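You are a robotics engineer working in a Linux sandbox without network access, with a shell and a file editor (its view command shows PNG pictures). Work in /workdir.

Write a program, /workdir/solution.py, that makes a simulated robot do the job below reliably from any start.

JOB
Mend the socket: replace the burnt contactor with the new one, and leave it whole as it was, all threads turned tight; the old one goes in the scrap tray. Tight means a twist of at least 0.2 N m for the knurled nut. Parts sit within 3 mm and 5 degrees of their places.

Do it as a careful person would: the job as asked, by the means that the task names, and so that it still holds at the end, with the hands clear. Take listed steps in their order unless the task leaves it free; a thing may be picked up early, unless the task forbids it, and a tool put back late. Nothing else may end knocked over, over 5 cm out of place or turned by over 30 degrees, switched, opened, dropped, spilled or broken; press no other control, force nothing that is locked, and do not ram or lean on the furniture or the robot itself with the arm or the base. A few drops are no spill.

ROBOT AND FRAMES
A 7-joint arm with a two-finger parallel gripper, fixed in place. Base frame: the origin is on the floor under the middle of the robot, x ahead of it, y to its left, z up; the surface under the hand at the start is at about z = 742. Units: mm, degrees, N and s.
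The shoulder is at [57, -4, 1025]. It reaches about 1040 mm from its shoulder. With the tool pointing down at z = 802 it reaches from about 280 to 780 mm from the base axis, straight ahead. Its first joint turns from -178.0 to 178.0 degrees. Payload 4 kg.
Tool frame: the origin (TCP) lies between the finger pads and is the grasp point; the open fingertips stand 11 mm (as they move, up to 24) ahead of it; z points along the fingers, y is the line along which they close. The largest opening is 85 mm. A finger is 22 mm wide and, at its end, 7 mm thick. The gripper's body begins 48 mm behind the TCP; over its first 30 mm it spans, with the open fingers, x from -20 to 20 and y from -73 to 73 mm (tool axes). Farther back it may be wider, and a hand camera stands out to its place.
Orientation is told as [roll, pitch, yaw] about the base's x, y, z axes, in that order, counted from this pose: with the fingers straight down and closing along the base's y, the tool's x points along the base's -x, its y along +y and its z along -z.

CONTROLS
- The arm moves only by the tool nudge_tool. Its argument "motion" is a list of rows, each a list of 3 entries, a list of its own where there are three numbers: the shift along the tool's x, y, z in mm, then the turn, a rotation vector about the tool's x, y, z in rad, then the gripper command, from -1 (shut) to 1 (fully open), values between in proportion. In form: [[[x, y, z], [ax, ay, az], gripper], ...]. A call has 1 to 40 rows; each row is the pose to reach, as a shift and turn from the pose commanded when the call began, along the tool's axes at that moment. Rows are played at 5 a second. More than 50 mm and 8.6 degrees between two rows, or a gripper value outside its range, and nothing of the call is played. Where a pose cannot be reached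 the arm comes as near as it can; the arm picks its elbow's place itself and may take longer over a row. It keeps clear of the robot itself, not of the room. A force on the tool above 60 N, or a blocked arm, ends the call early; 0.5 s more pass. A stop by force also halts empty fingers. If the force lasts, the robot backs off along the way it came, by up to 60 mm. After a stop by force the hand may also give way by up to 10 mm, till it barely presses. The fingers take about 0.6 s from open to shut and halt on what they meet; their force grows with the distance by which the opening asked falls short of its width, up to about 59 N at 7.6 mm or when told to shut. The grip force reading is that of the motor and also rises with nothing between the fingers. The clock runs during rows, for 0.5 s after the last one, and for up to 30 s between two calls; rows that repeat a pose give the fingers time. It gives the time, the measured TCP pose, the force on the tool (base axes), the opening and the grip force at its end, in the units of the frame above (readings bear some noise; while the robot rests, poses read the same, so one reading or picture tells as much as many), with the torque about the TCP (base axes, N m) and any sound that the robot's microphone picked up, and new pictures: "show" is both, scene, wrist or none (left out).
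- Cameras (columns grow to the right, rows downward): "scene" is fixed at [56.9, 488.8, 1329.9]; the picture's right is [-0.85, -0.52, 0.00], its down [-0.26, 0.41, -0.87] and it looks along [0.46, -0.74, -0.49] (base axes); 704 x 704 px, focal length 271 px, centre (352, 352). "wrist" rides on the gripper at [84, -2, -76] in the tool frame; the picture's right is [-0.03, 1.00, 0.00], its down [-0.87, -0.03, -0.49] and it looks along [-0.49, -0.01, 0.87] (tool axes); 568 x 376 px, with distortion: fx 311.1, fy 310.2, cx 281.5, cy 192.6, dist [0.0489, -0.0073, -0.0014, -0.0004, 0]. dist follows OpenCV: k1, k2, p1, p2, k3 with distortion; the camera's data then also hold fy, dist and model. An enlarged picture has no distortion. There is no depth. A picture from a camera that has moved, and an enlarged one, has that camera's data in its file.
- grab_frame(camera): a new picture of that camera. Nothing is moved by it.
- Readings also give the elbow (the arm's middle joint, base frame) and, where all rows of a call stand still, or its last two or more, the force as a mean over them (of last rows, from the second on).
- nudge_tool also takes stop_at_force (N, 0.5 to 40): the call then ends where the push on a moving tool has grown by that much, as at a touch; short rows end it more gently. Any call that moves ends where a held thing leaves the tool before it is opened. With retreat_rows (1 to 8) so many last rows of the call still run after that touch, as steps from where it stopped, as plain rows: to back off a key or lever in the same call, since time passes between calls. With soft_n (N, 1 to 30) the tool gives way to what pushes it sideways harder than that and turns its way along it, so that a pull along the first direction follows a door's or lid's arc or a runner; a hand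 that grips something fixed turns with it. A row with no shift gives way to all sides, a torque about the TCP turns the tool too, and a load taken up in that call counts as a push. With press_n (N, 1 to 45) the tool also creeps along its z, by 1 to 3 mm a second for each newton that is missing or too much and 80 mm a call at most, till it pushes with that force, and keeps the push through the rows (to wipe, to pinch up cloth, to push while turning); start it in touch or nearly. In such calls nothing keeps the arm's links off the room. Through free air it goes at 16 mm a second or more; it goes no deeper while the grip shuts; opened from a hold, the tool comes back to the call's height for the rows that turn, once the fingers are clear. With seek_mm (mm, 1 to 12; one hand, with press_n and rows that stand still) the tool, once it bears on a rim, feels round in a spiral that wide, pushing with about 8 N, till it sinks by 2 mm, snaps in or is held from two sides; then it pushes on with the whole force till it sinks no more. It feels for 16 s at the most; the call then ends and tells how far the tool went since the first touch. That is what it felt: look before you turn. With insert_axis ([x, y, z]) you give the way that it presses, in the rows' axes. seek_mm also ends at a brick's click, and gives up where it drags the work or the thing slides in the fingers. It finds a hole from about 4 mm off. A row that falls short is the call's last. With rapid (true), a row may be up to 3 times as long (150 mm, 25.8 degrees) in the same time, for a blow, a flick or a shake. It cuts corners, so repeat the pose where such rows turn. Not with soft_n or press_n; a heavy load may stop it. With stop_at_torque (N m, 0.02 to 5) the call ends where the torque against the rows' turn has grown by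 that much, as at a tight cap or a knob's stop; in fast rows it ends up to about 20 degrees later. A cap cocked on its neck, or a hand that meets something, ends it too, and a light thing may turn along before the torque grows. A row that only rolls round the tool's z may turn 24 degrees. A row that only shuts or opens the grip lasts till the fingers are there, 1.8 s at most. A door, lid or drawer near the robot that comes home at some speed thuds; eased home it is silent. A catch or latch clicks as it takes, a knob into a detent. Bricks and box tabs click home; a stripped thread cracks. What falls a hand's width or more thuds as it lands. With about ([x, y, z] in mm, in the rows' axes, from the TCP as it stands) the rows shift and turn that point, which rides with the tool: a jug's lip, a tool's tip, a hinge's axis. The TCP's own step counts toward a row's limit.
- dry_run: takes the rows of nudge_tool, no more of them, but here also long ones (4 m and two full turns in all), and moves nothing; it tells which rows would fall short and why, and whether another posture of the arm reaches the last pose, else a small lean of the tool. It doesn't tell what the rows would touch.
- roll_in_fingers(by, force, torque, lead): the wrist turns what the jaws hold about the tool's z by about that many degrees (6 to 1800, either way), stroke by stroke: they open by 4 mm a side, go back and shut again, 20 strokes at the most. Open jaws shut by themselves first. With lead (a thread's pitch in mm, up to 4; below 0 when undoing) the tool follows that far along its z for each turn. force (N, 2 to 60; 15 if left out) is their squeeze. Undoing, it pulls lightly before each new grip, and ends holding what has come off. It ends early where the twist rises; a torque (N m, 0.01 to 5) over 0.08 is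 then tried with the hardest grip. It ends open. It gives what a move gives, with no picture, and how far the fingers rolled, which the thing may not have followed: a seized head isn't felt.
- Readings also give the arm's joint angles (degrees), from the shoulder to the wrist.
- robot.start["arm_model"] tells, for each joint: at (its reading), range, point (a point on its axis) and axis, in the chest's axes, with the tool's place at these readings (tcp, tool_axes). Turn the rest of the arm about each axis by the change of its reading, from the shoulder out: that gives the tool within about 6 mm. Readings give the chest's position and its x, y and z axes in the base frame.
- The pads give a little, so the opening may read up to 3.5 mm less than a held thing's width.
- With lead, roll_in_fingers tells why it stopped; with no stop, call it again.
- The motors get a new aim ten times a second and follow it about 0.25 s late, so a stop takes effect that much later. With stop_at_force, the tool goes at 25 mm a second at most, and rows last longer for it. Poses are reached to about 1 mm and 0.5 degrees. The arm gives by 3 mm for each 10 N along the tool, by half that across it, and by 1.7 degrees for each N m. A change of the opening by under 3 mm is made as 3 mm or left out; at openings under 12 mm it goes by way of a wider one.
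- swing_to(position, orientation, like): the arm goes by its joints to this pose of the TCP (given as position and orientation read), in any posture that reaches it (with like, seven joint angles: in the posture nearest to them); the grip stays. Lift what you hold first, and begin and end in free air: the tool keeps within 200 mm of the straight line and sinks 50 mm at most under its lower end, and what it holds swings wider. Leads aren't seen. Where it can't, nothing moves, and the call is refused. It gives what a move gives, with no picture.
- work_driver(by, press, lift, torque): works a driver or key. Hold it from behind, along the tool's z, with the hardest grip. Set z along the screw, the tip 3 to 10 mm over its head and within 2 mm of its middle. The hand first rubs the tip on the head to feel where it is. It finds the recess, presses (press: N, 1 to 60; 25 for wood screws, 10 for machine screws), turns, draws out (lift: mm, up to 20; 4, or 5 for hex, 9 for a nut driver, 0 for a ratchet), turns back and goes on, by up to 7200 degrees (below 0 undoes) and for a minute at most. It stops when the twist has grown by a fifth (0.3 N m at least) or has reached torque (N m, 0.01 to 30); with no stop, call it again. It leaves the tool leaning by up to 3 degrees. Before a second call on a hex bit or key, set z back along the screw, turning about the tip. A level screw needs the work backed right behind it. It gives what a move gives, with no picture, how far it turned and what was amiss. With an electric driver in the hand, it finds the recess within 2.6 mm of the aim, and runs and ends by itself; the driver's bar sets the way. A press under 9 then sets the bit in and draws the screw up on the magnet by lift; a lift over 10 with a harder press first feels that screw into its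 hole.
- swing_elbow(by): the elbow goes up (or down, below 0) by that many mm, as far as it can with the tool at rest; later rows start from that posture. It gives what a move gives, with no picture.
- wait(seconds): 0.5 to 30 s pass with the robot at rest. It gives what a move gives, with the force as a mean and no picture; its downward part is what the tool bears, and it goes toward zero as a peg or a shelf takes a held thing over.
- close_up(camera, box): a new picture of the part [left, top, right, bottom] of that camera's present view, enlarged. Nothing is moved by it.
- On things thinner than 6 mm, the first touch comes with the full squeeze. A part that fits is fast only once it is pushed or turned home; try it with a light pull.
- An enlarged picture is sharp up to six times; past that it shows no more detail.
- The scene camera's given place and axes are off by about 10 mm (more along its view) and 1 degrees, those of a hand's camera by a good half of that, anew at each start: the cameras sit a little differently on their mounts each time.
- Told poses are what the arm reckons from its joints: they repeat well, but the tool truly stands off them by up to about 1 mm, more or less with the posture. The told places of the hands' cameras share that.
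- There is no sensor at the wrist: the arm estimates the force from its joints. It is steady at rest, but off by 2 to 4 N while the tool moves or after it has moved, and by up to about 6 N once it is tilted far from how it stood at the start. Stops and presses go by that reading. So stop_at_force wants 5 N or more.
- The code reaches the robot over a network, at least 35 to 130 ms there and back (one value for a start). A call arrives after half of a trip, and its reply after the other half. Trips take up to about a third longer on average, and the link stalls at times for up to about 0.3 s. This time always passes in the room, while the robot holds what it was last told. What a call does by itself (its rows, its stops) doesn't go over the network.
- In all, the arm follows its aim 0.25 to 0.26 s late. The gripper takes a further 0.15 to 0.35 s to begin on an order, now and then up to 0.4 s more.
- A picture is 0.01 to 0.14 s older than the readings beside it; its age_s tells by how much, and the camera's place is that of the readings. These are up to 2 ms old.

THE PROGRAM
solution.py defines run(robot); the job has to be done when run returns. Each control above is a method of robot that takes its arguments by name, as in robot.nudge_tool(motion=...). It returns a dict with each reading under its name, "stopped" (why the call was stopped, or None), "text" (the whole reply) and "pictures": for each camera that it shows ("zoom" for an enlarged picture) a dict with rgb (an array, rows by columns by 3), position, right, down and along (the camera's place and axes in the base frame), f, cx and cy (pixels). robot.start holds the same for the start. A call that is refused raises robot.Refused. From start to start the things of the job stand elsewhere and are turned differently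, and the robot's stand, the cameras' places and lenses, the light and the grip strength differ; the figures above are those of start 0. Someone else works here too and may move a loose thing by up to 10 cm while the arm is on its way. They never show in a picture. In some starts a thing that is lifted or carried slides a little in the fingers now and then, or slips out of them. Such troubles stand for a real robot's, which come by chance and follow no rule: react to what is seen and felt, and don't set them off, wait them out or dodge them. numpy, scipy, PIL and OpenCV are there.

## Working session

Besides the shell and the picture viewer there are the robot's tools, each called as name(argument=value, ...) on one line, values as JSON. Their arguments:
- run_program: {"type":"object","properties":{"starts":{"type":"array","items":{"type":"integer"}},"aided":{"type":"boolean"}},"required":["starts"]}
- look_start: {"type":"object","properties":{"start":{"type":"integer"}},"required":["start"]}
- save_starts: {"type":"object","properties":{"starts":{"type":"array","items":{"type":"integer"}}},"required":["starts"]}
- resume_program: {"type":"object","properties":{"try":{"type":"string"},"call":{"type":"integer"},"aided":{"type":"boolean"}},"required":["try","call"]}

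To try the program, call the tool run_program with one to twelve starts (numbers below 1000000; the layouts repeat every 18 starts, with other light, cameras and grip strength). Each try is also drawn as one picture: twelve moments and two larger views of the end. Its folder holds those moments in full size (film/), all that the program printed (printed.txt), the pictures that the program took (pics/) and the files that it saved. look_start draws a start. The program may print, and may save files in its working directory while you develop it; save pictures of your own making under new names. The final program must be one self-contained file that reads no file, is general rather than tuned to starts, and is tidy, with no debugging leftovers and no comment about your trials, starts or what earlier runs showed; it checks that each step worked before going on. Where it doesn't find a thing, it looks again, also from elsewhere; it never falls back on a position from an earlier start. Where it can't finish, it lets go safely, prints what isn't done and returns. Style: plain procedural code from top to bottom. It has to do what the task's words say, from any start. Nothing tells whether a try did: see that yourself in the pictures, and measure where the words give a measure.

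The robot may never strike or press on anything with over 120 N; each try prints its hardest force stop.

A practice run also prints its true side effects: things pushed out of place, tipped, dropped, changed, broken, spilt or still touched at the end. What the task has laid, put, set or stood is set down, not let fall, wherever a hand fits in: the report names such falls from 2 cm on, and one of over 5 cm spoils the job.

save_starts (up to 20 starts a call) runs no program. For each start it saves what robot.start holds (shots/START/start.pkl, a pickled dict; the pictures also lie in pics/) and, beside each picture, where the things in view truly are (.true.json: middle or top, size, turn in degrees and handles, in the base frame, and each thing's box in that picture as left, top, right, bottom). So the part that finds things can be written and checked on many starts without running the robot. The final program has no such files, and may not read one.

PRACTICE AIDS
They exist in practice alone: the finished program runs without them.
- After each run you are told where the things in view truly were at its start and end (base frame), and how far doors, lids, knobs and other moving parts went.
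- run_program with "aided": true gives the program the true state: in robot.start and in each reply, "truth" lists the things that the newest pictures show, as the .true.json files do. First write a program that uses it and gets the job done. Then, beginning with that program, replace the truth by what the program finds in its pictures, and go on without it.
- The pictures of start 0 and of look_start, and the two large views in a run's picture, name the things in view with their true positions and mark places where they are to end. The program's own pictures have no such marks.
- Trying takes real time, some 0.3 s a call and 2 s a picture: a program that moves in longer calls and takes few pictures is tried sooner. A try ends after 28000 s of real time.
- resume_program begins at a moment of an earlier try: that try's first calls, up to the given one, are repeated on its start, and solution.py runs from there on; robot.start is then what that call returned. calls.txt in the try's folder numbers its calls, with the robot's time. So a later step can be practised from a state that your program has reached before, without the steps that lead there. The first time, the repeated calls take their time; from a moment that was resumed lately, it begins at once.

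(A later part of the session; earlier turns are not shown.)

View /workdir/pics/s0.png

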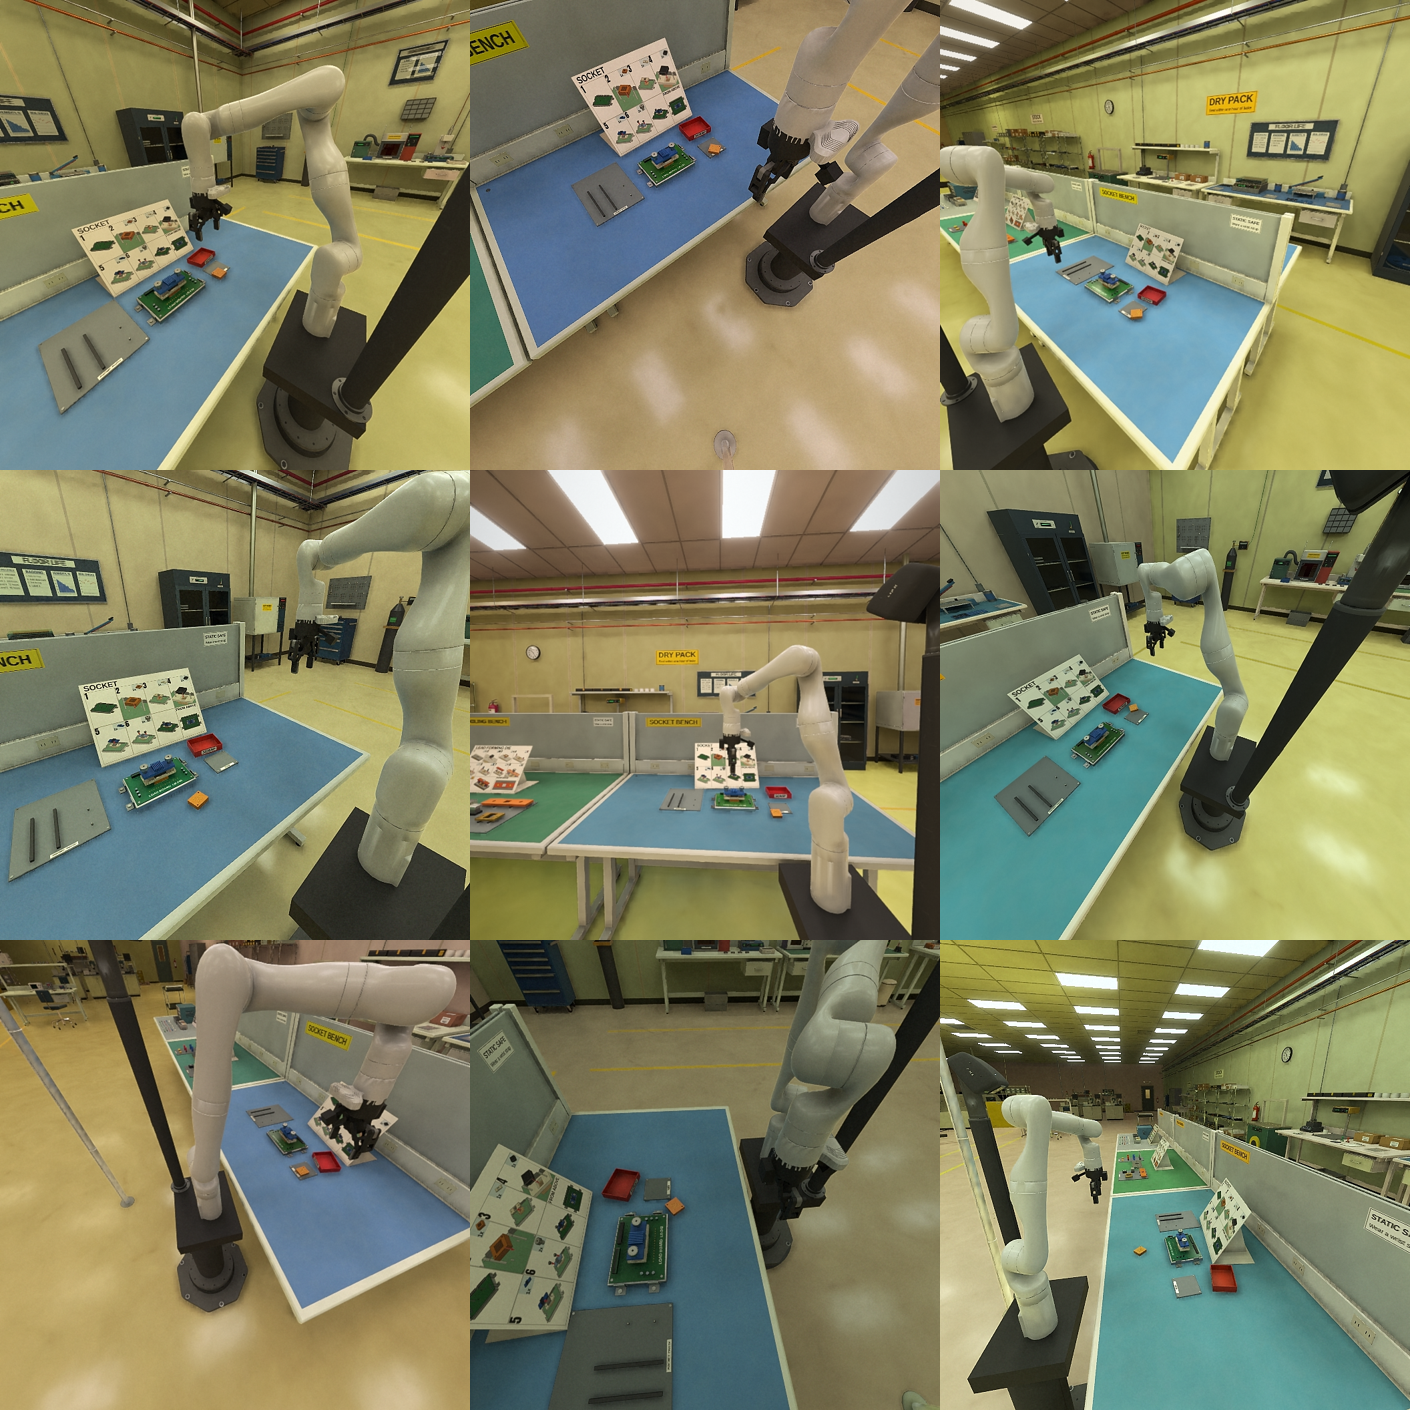

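```bash
mkdir -p /workdir/dev && cd /workdir && cat > dev/base.py <<'EOF'
import numpy as np, cv2, pickle
from scipy.spatial.transform import Rotation as Rot
R0 = np.diag([-1.0, 1.0, -1.0])
S = {}
def rot(o):
    return Rot.from_euler('xyz', o, degrees=True).as_matrix() @ R0
def down(yaw, tilt=0.0):
    return rot([0, tilt, yaw])
def note(r):
    S['r'] = r
    S['p'] = np.array(r['position'], float); S['R'] = rot(r['orientation'])
    return r
def gcmd(mm):
    return float(np.clip(mm / 85 * 2 - 1, -1, 1))
def move(robot, p, R=None, g=None, step=40, astep=8, hold=0, **kw):
    p0, Rr = S['p'], S['R']
    if R is None: R = Rr
    if g is not None: S['g'] = gcmd(g)
    d = Rr.T @ (np.asarray(p, float) - p0)
    w = Rot.from_matrix(Rr.T @ R).as_rotvec()
    n = int(max(1, np.ceil(np.linalg.norm(d) / step), np.ceil(np.degrees(np.linalg.norm(w)) / astep)))
    rows = [[list(d * i / n), list(w * i / n), S['g']] for i in range(1, n + 1)]
    rows += [rows[-1]] * hold
    r = note(robot.nudge_tool(motion=rows, **kw))
    print('move', np.round(p, 1), '->', r['position'], r['orientation'], 'F', r['wrist_force'], 'M', r['moment'], 'op', r['opening'], r['finger_force'], r['stopped'], 't', r['clock'])
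    return r
def truth(r, name):
    t = r['truth']
    t = t['things'] if isinstance(t, dict) and 'things' in t else t
    return [x for x in t if x['name'] == name]
CAM = np.array([84, -2, -76.]); AX = np.array([-0.49, -0.01, 0.87])
def look(robot, target, yaw, tilt, dist):
    R = down(yaw, tilt)
    p = np.asarray(target, float) - R @ (CAM + AX * dist)
    return move(robot, p, R, hold=1)
def proj(pic, P):
    d = np.asarray(P, float) - pic['position']
    z = d @ pic['along']
    return np.array([pic['cx'] + pic['f'] * (d @ pic['right']) / z, pic['cy'] + pic['f'] * (d @ pic['down']) / z])
def zoom(robot, P, half):
    pic = robot.grab_frame(camera='wrist')['pictures']['wrist']
    u, v = proj(pic, P)
    h = half * pic['f'] / ((np.asarray(P) - pic['position']) @ pic['along'])
    box = [int(max(0, u - h)), int(max(0, v - h)), int(min(568, u + h)), int(min(376, v + h))]
    r = robot.close_up(camera='wrist', box=box)
    z = r['pictures']['zoom']
    print('zoom', box, {k: (v if k != 'rgb' else v.shape) for k, v in z.items()})
    return z
EOF
cat dev/base.py - > solution.py <<'EOF'
def run(robot):
    note(robot.start); S['g'] = 1.0
    print(robot.start['truth'])
    B = np.array([603, 170, 800.])
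    r = robot.close_up(camera='scene', box=[100, 290, 290, 440])
    print(r['text'])
    look(robot, [760, 130, 850], -5, -20, 330)
    robot.grab_frame(camera='wrist')
    for b in ([100,20,290,200],[280,20,470,200],[100,160,290,340],[280,160,470,340]):
        robot.close_up(camera='wrist', box=b)
    for yaw, tilt, d in ((-5, 0, 220), (-5, -35, 260), (-5, 25, 240), (60, -20, 260), (-80, -20, 260)):
        r = look(robot, B, yaw, tilt, d)
        print(r['text'])
        zoom(robot, B, 75)
    look(robot, [503,-26,763], -5, 0, 200); zoom(robot, [503,-26,763], 45)
    look(robot, [560,400,750], 0, 0, 350); zoom(robot, [560,400,750], 150)
EOF
```

```text
(no output)
```

run_program(starts=[0], aided=true)

```text
start 0: the program ran to its end; ended at 23 s after 28 calls; force stops 0; side effects: none; picture: runs/002_start0/film.png
truly, at the start (base frame, mm): contactor middle [503.0, -26.0, 755.0], turned 178.0 degrees; guide frame middle [603.0, 170.0, 786.0], turned -95.0 degrees; pusher block middle [603.0, 170.0, 794.0], turned -95.0 degrees; finned bridge middle [603.0, 170.0, 816.0], turned -95.0 degrees; knurled nut middle [607.0, 216.0, 829.0], turned -95.0 degrees; knurled nut middle [599.0, 125.0, 830.0], turned 46.0 degrees; burnt contactor middle [603.0, 170.0, 773.0], turned -95.0 degrees; scrap top [663.0, -83.0, 746.0], turned -86.0 degrees; scrap tray middle [663.0, -83.0, 756.0], turned -86.0 degrees
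truly, at the end (base frame, mm): contactor middle [503.0, -26.0, 755.0], turned 178.0 degrees; guide frame middle [603.0, 170.0, 786.0], turned -95.0 degrees; pusher block middle [603.0, 170.0, 794.0], turned -95.0 degrees; finned bridge middle [603.0, 170.0, 816.0], turned -95.0 degrees; knurled nut middle [607.0, 216.0, 829.0], turned -95.0 degrees; knurled nut middle [599.0, 125.0, 830.0], turned 46.0 degrees; burnt contactor middle [603.0, 170.0, 773.0], turned -95.0 degrees; scrap top [663.0, -83.0, 746.0], turned -86.0 degrees
568, 3)}
move [552.9  92.5 926.3] -> [553.1, 92.8, 927.3] [-0.2, -20.2, 59.9] F [1.6, 0.7, 2.3] M [-0.37, 0.04, 0.3] op 85.3 0.2 None t 12.3
clock: 12.3
position: [553.1, 92.8, 927.3]
orientation: [-0.2, -20.2, 59.9]
wrist_force: [1.6, 0.7, 2.3]
moment: [-0.37, 0.04, 0.3]
opening: 85.3
finger_force: 0.2
joint angles: [-38.2, 79.6, -111.8, 98.6, 77.6, 89.5, 175.3]
elbow: [375.8, -266.0, 1107.0]
joints allow a turn about the tool's z of: [360.0, 0.0]
chest position: [0.1, -0.0, 1024.8]
chest axes: [[1.0, -0.0001, 0.0], [0.0001, 1.0, 0.0], [0.0, 0.0, 1.0]]
zoom [195, 104, 374, 283] {'position': array([ 5.021e+02, -2.000e-01,  9.691e+02]), 'right': array([-0.8487,  0.5289,  0.0084]), 'down': array([0.3508, 0.5511, 0.7571]), 'along': array([ 0.3959,  0.6455, -0.6532]), 'f': 655.4, 'cx': 277.6, 'cy': 186.0, 'age_s': 0.034, 'rgb': (377, 568, 3)}
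move [591.5 261.6 926.3] -> [590.4, 261.8, 924.3] [-0.3, -20.2, -79.9] F [0.2, -1.7, 0.6] M [0.38, -0.2, -0.12] op 85.3 0.0 None t 16.9
clock: 16.9
position: [590.4, 261.8, 924.3]
orientation: [-0.3, -20.2, -79.9]
wrist_force: [0.2, -1.7, 0.6]
moment: [0.38, -0.2, -0.12]
opening: 85.3
finger_force: 0.0
joint angles: [15.4, 63.7, -65.0, 51.6, 67.1, 104.5, 40.8]
elbow: [423.0, 91.1, 1217.1]
joints allow a turn about the tool's z of: [230.0, -130.0]
chest position: [0.1, -0.0, 1024.8]
chest axes: [[1.0, 0.0, 0.0], [0.0, 1.0, 0.0], [0.0, 0.0, 1.0]]
zoom [195, 106, 375, 286] {'position': array([569.6, 365.7, 966. ]), 'right': array([0.9896, 0.1436, 0.0089]), 'down': array([ 0.0867, -0.6445,  0.7597]), 'along': array([ 0.1148, -0.7511, -0.6503]), 'f': 651.5, 'cx': 276.6, 'cy': 180.9, 'age_s': 0.032, 'rgb': (377, 568, 3)}
move [489.4 -20.8 861. ] -> [490.5, -21.0, 861.9] [-0.2, -0.1, -4.9] F [0.1, 0.1, 0.7] M [0.02, -0.22, -0.06] op 85.3 0.1 None t 19.8
zoom [215, 122, 355, 262] {'position': array([405.1, -16.5, 938. ]), 'right': array([ 0.1167,  0.9932, -0.0024]), 'down': array([ 0.8663, -0.1006,  0.4894]), 'along': array([ 0.4858, -0.0592, -0.8721]), 'f': 836.7, 'cx': 274.5, 'cy': 189.6, 'age_s': 0.027, 'rgb': (377, 568, 3)}
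move [472.5 405.5 978.5] -> [472.3, 405.5, 979.5] [0.2, 0.1, 0.2] F [-0.2, -1.7, 1.1] M [0.24, -0.28, 0.0] op 85.3 0.2 None t 23.1
zoom [149, 61, 416, 327] {'position': array([ 386.9,  402. , 1055.1]), 'right': array([0.0305, 0.9995, 0.0053]), 'down': array([ 0.8729, -0.0292,  0.4871]), 'along': array([ 0.487 , -0.0102, -0.8734]), 'f': 442.8, 'cx': 282.4, 'cy': 185.9, 'age_s': 0.031, 'rgb': (377, 568, 3)}
```

```bash
cd /workdir && ls runs/002_start0 runs/002_start0/pics; cat runs/002_start0/calls.txt | cut -c1-150; grep -v '^zoom' runs/002_start0/printed.txt | head -40 | cut -c1-400
cat > dev/mont.py <<'EOF'
import sys, numpy as np
from PIL import Image
def mont(files, out, cols=2, scale=1.0):
    ims=[Image.open(f).convert('RGB') if isinstance(f,str) else Image.fromarray(f) for f in files]
    ims=[i.resize((int(i.width*scale),int(i.height*scale)),Image.LANCZOS) for i in ims]
    w=max(i.width for i in ims);h=max(i.height for i in ims)
    rows=(len(ims)+cols-1)//cols
    o=Image.new('RGB',(w*cols,h*rows))
    for k,i in enumerate(ims): o.paste(i,((k%cols)*w,(k//cols)*h))
    o.save(out)
if __name__=='__main__':
    mont(sys.argv[4:],sys.argv[1],int(sys.argv[2]),float(sys.argv[3]))
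EOF
python3 dev/mont.py pics/m.png 2 1 $(ls runs/002_start0/pics/*zoom*.png | head -5);python3 dev/mont.py pics/m2.png 2 1.3 $(ls runs/002_start0/pics/*zoom*.png | tail -7)
```

```text
runs/002_start0:
calls.txt
film
film.png
pics
printed.txt
solution.py

runs/002_start0/pics:
000_scene.json
000_scene.png
000_wrist.json
000_wrist.png
001_zoom.json
001_zoom.png
003_wrist.json
003_wrist.png
004_zoom.json
004_zoom.png
005_zoom.json
005_zoom.png
006_zoom.json
006_zoom.png
007_zoom.json
007_zoom.png
009_wrist.json
009_wrist.png
010_zoom.json
010_zoom.png
013_wrist.json
013_wrist.png
014_zoom.json
014_zoom.png
016_wrist.json
016_wrist.png
017_zoom.json
017_zoom.png
020_wrist.json
020_wrist.png
021_zoom.json
021_zoom.png
023_wrist.json
023_wrist.png
024_zoom.json
024_zoom.png
027_wrist.json
027_wrist.png
028_zoom.json
028_zoom.png
030_wrist.json
030_wrist.png
031_zoom.json
031_zoom.png
1 0.1 s close_up
2 1.9 s nudge_tool
3 2.0 s grab_frame
4 2.0 s close_up
5 2.1 s close_up
6 2.2 s close_up
7 2.2 s close_up
8 3.6 s nudge_tool
9 3.7 s grab_frame
10 3.8 s close_up
11 5.9 s nudge_tool
12 6.0 s grab_frame
13 6.1 s close_up
14 9.2 s nudge_tool
15 9.3 s grab_frame
16 9.3 s close_up
17 12.3 s nudge_tool
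18 12.4 s grab_frame
19 12.5 s close_up
20 16.9 s nudge_tool
21 16.9 s grab_frame
22 17.0 s close_up
23 19.8 s nudge_tool
24 19.9 s grab_frame
25 19.9 s close_up
26 23.1 s nudge_tool
27 23.2 s grab_frame
28 23.2 s close_up
[{'name': 'contactor', 'centre': [503.0, -26.0, 755.0], 'size': [53.0, 49.0, 15.0], 'yaw': 178.0, 'tilt': 0, 'foot_top_z': [748.0, 763.0]}, {'name': 'guide frame', 'centre': [603.0, 170.0, 786.0], 'size': [117.0, 53.0, 11.0], 'yaw': -95.0, 'tilt': 0, 'foot_top_z': [780.0, 791.0]}, {'name': 'pusher block', 'centre': [603.0, 170.0, 794.0], 'size': [45.0, 45.0, 20.0], 'yaw': -95.0, 'tilt': 0, 'foot_t
3.71 times; it has an f, cx and cy of its own
move [ 615.8  147.9 1021.8] -> [616.1, 148.6, 1021.6] [0.0, -19.8, -4.8] F [-0.4, -0.4, -0.4] M [-0.16, -0.3, -0.13] op 85.3 0.0 None t 1.9
move [579.7 176.3 915.4] -> [579.7, 176.4, 915.7] [-0.1, 0.0, -5.0] F [0.3, 0.5, 2.7] M [-0.13, -0.22, -0.02] op 85.3 0.1 None t 3.6
clock: 3.6
position: [579.7, 176.4, 915.7]
orientation: [-0.1, 0.0, -5.0]
wrist_force: [0.3, 0.5, 2.7]
moment: [-0.13, -0.22, -0.02]
opening: 85.3
finger_force: 0.1
joint angles: [-5.7, 47.9, -49.7, 74.4, 36.2, 73.7, 130.7]
elbow: [367.1, -38.1, 1310.0]
joints allow a turn about the tool's z of: [360.0, -60.0]
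chest position: [0.1, -0.0, 1024.8]
chest axes: [[1.0, 0.0, 0.0], [0.0, 1.0, 0.0], [0.0, 0.0, 1.0]]
move [482.2 185.2 898.1] -> [482.2, 185.3, 897.3] [0.3, -35.3, -5.3] F [1.0, -0.5, 0.2] M [0.12, -0.08, 0.01] op 85.3 0.1 None t 5.9
clock: 5.9
position: [482.2, 185.3, 897.3]
orientation: [0.3, -35.3, -5.3]
wrist_force: [1.0, -0.5, 0.2]
moment: [0.12, -0.08, 0.01]
opening: 85.3
finger_force: 0.1
joint angles: [24.1, 22.5, -19.2, 126.8, 83.3, 31.6, 60.3]
elbow: [207.9, 60.2, 1414.0]
joints allow a turn about the tool's z of: [240.0, -110.0]
chest position: [0.1, -0.0, 1024.8]
chest axes: [[1.0, 0.0, 0.0], [0.0, 1.0, 0.0], [0.0, 0.0, 1.0]]
move [629.  172.1 934.6] -> [623.3, 172.3, 932.8] [0.2, 22.7, -4.9] F [0.1, -0.2, 1.2] M [0.18, -0.32, 0.11] op 85.3 0.0 None t 9.2
clock: 9.2
position: [623.3, 172.3, 932.8]
orientation: [0.2, 22.7, -4.9]
wrist_force: [0.1, -0.2, 1.2]
moment: [0.18, -0.32, 0.11]
opening: 85.3
finger_force: 0.0
joint angles: [9.9, 68.8, -27.5, 16.3, 15.9, 117.4, 154.7]
elbow: [447.0, 62.2, 1178.9]
out of reach, approached as far as the arm can: row 8 (row 8: joint 6 at its end (1 is at the shoulder); short by 6.0 mm and 3.0 degrees)
```

View /workdir/pics/m.png

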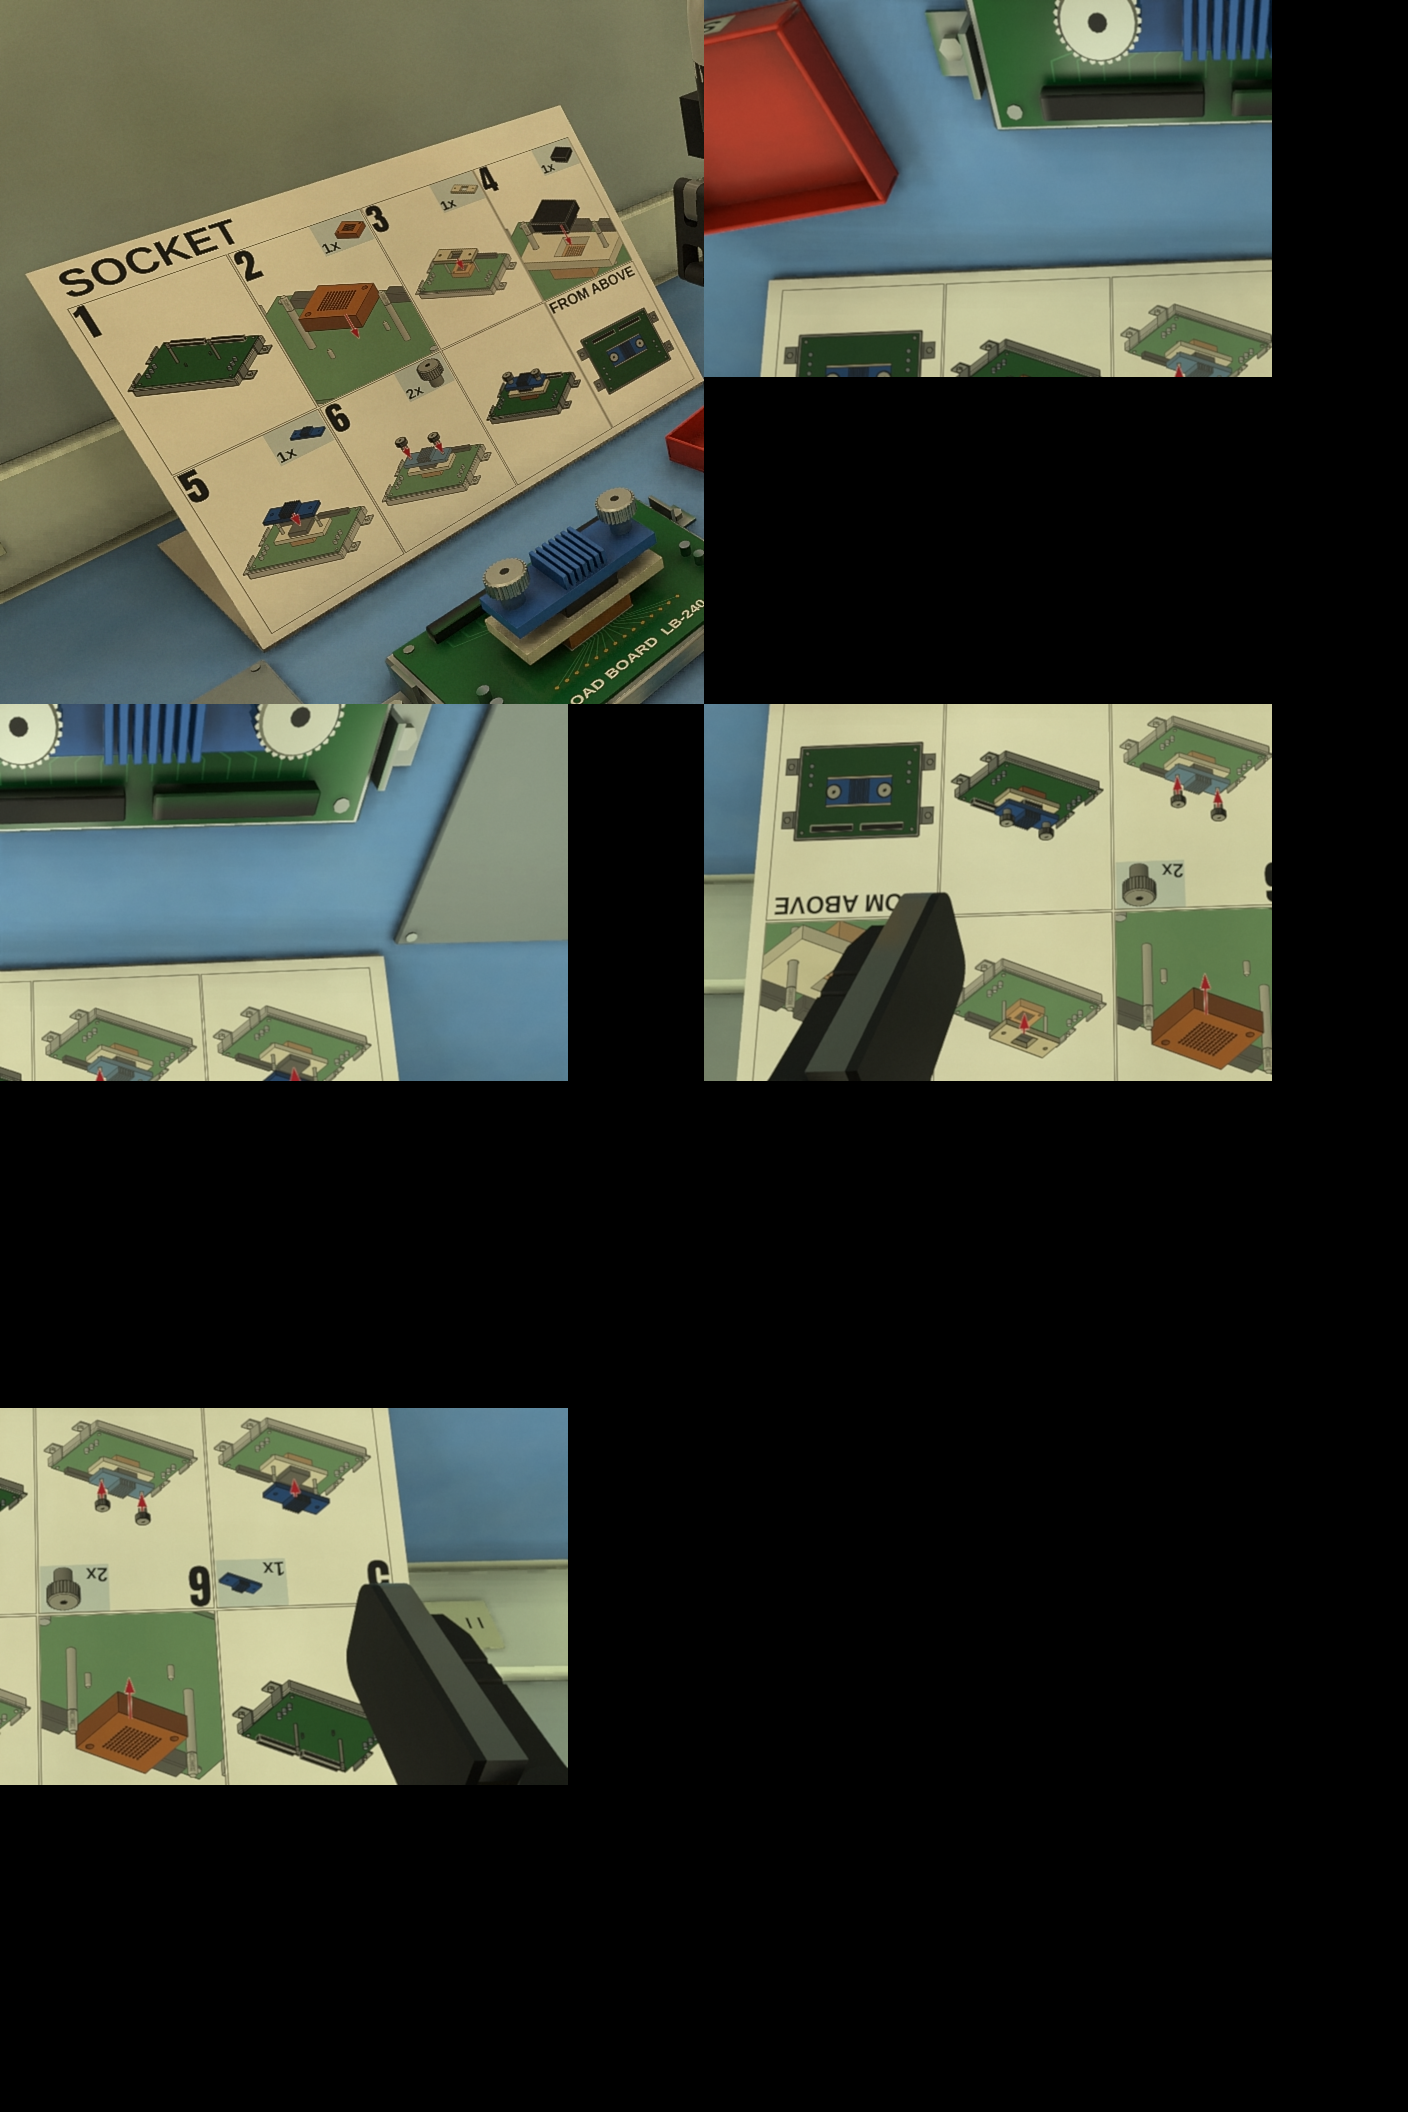

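View /workdir/pics/m2.png

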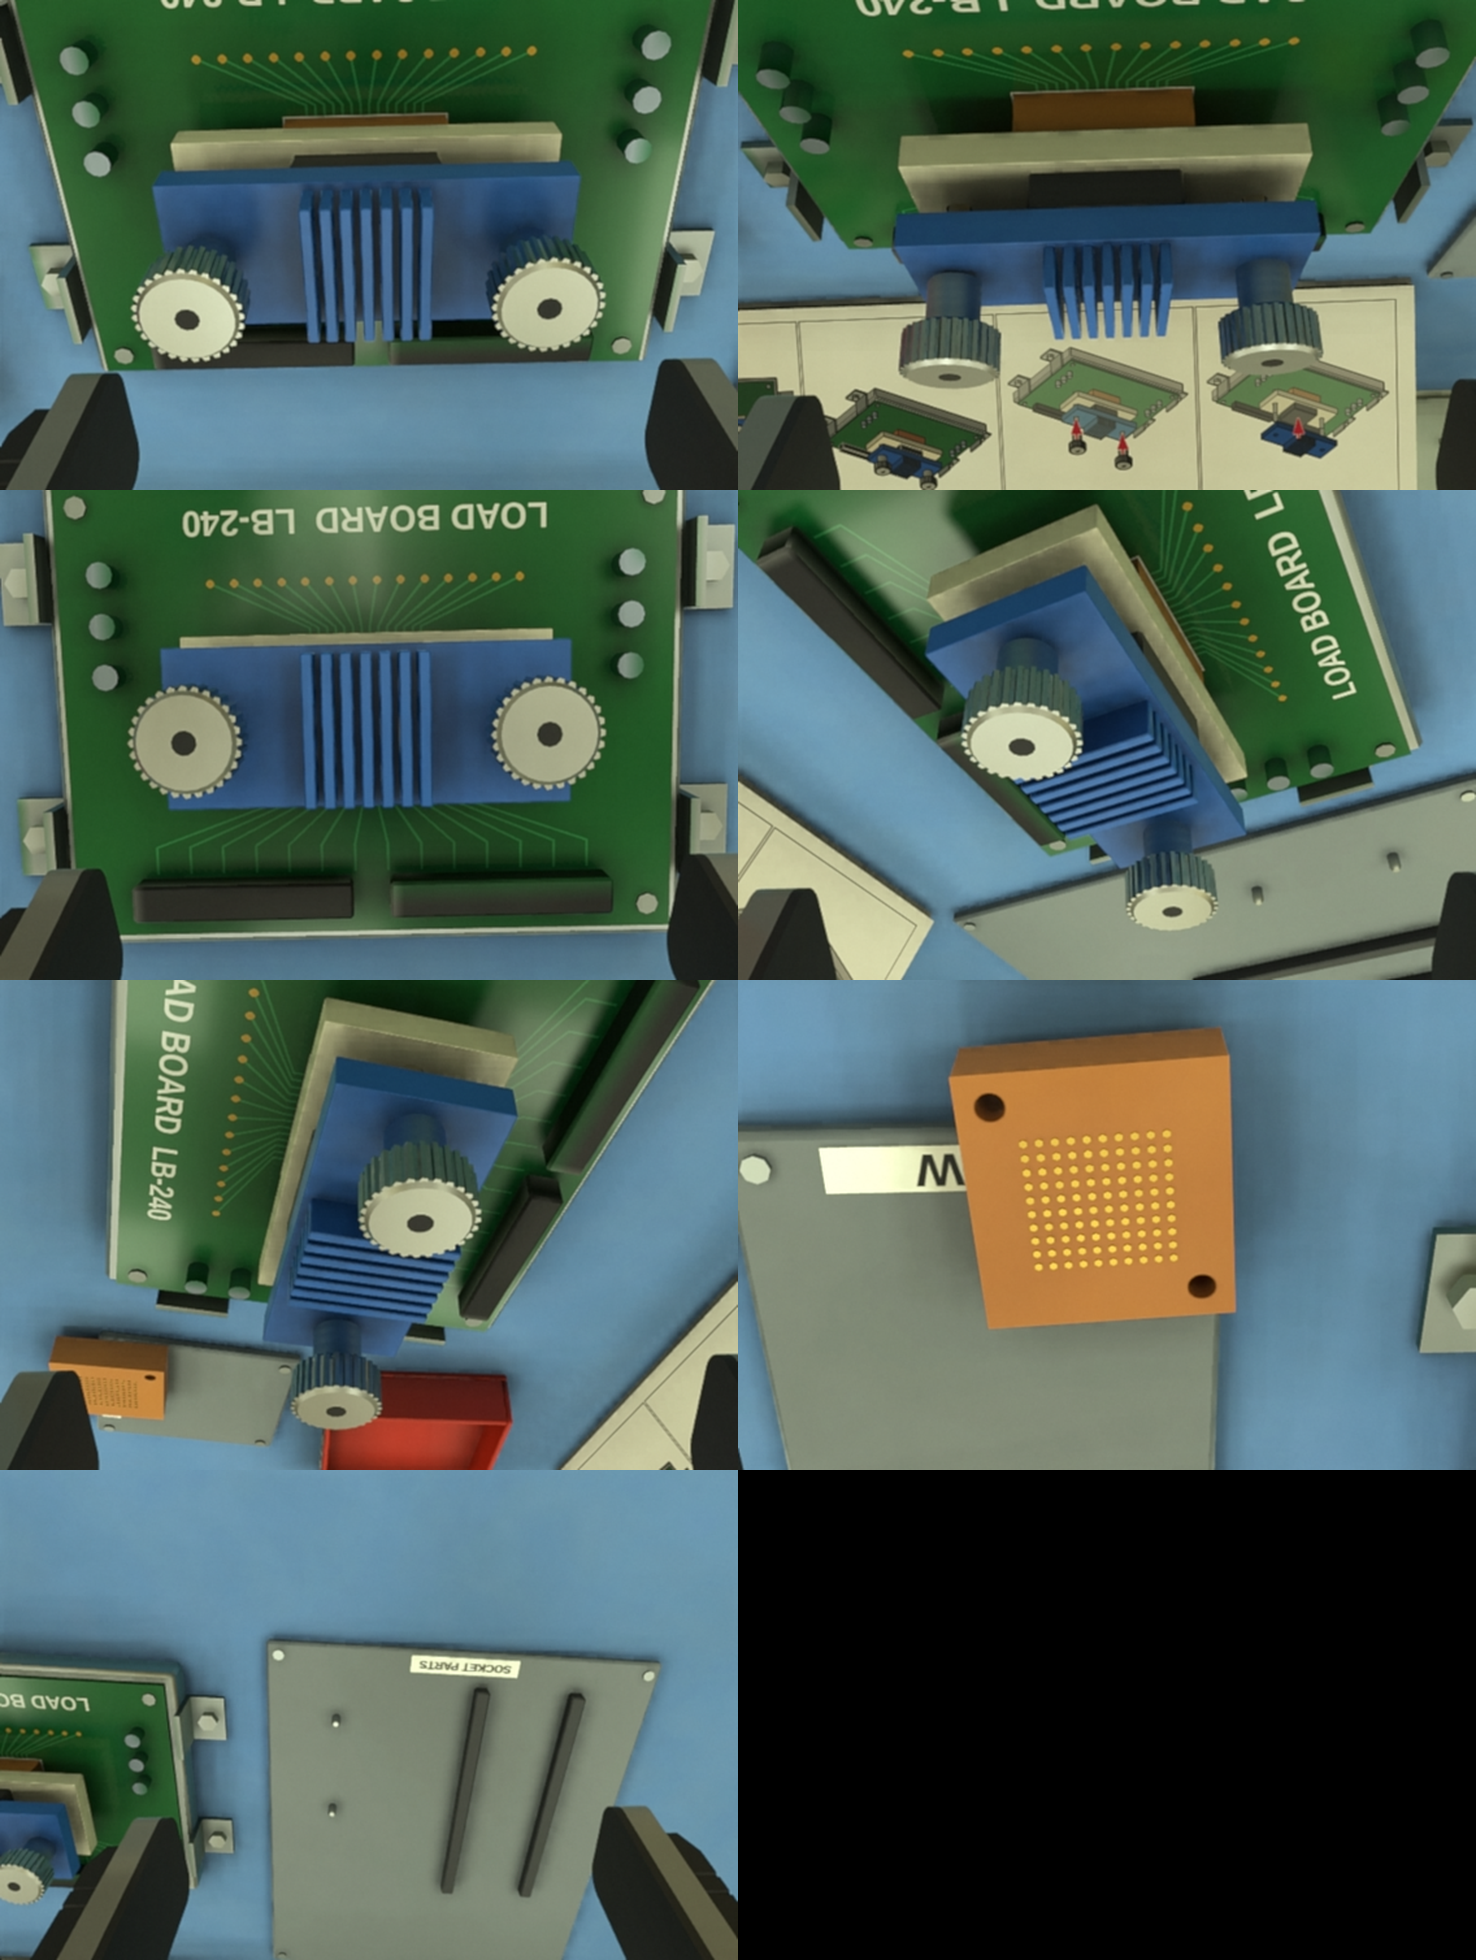

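```bash
cd /workdir && cat dev/base.py - > solution.py <<'EOF'
def tail(r):
    L = r['text'].split('\n')
    print('   >>', ' | '.join(l for l in L if not l.startswith(('chest','elbow'))))
def run(robot):
    note(robot.start); S['g'] = 1.0
    R = down(-5)
    for i in range(4): move(robot, [420, 150, 790], R)
    for g in (85, 65, 50, 40, 28, 0):
        move(robot, [420, 150, 775], R, g=g, hold=4)
        r = move(robot, [420, 150, 745], R, step=1, stop_at_force=6); tail(r)
        r = note(robot.wait(seconds=0.5)); tail(r)
        r = note(robot.nudge_tool(motion=[[[0,0,-5],[0,0,0],S['g']]])); tail(r)
    move(robot, [420, 150, 900], R, g=45)
    for i in range(3): move(robot, [599, 125, 890], R, g=45)
    for i in range(2): move(robot, [599, 125, 855], R, g=45)
    robot.grab_frame(camera='wrist')
    robot.close_up(camera='scene', box=[220, 380, 300, 460])
    r = note(robot.roll_in_fingers(by=-360, force=25, lead=-1.0)); tail(r)
    r = robot.close_up(camera='scene', box=[220, 380, 300, 460]); print(truth(r, 'knurled nut'))
    for i in range(5):
        r = note(robot.roll_in_fingers(by=-720, force=25, lead=-1.0)); tail(r)
        r = robot.close_up(camera='scene', box=[220, 380, 300, 460]); print(truth(r, 'knurled nut'))
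EOF
```

```text
(no output)
```

run_program(starts=[0], aided=true)

```text
start 0: the program ran to its end; ended at 330 s after 48 calls; force stops 0; side effects: none; picture: runs/003_start0/film.png
truly, at the start (base frame, mm): contactor middle [503.0, -26.0, 755.0], turned 178.0 degrees; guide frame middle [603.0, 170.0, 786.0], turned -95.0 degrees; pusher block middle [603.0, 170.0, 794.0], turned -95.0 degrees; finned bridge middle [603.0, 170.0, 816.0], turned -95.0 degrees; knurled nut middle [607.0, 216.0, 829.0], turned -95.0 degrees; knurled nut middle [599.0, 125.0, 830.0], turned 46.0 degrees; burnt contactor middle [603.0, 170.0, 773.0], turned -95.0 degrees; scrap top [663.0, -83.0, 746.0], turned -86.0 degrees; scrap tray middle [663.0, -83.0, 756.0], turned -86.0 degrees
truly, at the end (base frame, mm): contactor middle [503.0, -26.0, 755.0], turned 178.0 degrees; guide frame middle [603.0, 170.0, 786.0], turned -95.0 degrees; pusher block middle [603.0, 170.0, 794.0], turned -95.0 degrees; finned bridge middle [603.0, 170.0, 816.0], turned -95.0 degrees; knurled nut middle [607.0, 216.0, 829.0], turned -95.0 degrees; knurled nut middle [599.0, 125.0, 836.0], turned -101.0 degrees; burnt contactor middle [603.0, 170.0, 773.0], turned -95.0 degrees; scrap top [663.0, -83.0, 746.0], turned -86.0 degrees; scrap tray middle [663.0, -83.0, 756.0], turned -86.0 degrees; leaflet middle [885.0, 84.0, 882.0], turned -94.0 degrees
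[-0.1, 0.0, 0.8] | mean force: [-0.01, 0.05, 0.48] | moment: [0.14, -0.18, 0.14] | opening: 41.6 | finger_force: 0.0 | joint angles: [-9.3, 49.9, -42.4, 78.1, 34.0, 64.6, 139.8] | fingers rolled: -720.0 | strokes: 5
[{'name': 'knurled nut', 'centre': [607.0, 216.0, 829.0], 'size': [28.0, 28.0, 29.0], 'yaw': -95.0, 'tilt': 0, 'foot_top_z': [814.0, 843.0]}, {'name': 'knurled nut', 'centre': [599.0, 125.0, 836.0], 'size': [28.0, 28.0, 29.0], 'yaw': 49.0, 'tilt': 0, 'foot_top_z': [821.0, 850.0]}]
   >> clock: 288.3 | position: [599.9, 123.8, 862.3] | orientation: [-0.6, 0.8, 178.8] | wrist_force: [0.8, 0.2, 0.6] | mean force: [0.74, 0.37, 0.35] | moment: [-0.02, 0.06, 0.08] | opening: 41.6 | finger_force: 0.0 | joint angles: [14.0, 41.9, 2.5, 79.9, -2.5, 57.3, -12.0] | fingers rolled: -239.0 | strokes: 6 | stopped: it turns too hard, or the strokes slip, at about 1.95 N m
[{'name': 'knurled nut', 'centre': [607.0, 216.0, 829.0], 'size': [28.0, 28.0, 29.0], 'yaw': -95.0, 'tilt': 0, 'foot_top_z': [814.0, 843.0]}, {'name': 'knurled nut', 'centre': [599.0, 125.0, 836.0], 'size': [28.0, 28.0, 29.0], 'yaw': -102.0, 'tilt': 0, 'foot_top_z': [822.0, 850.0]}]
   >> clock: 309.4 | position: [600.2, 124.9, 862.8] | orientation: [-0.3, 0.8, -169.7] | wrist_force: [-0.2, 0.1, 0.4] | mean force: [-0.15, 0.26, 0.37] | moment: [-0.09, -0.29, 0.13] | opening: 42.0 | finger_force: 0.1 | joint angles: [12.5, 42.1, -0.4, 79.5, 0.1, 57.5, -2.5] | fingers rolled: -10.0 | strokes: 3 | stopped: it turns too hard, or the strokes slip, at about 2.01 N m
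[{'name': 'knurled nut', 'centre': [607.0, 216.0, 829.0], 'size': [28.0, 28.0, 29.0], 'yaw': -95.0, 'tilt': 0, 'foot_top_z': [814.0, 843.0]}, {'name': 'knurled nut', 'centre': [599.0, 125.0, 836.0], 'size': [28.0, 28.0, 29.0], 'yaw': -102.0, 'tilt': 0, 'foot_top_z': [822.0, 850.0]}]
   >> clock: 329.9 | position: [600.8, 124.8, 863.3] | orientation: [-0.3, 0.9, -157.0] | wrist_force: [0.1, -0.7, 0.3] | mean force: [0.4, -0.58, 0.24] | moment: [0.08, -0.31, 0.01] | opening: 41.6 | finger_force: 0.1 | joint angles: [10.5, 42.3, -3.9, 79.2, 2.6, 57.8, 8.3] | fingers rolled: -11.0 | strokes: 3 | stopped: it turns too hard, or the strokes slip, at about 1.64 N m
[{'name': 'knurled nut', 'centre': [607.0, 216.0, 829.0], 'size': [28.0, 28.0, 29.0], 'yaw': -95.0, 'tilt': 0, 'foot_top_z': [814.0, 843.0]}, {'name': 'knurled nut', 'centre': [599.0, 125.0, 836.0], 'size': [28.0, 28.0, 29.0], 'yaw': -101.0, 'tilt': 0, 'foot_top_z': [822.0, 850.0]}]
```

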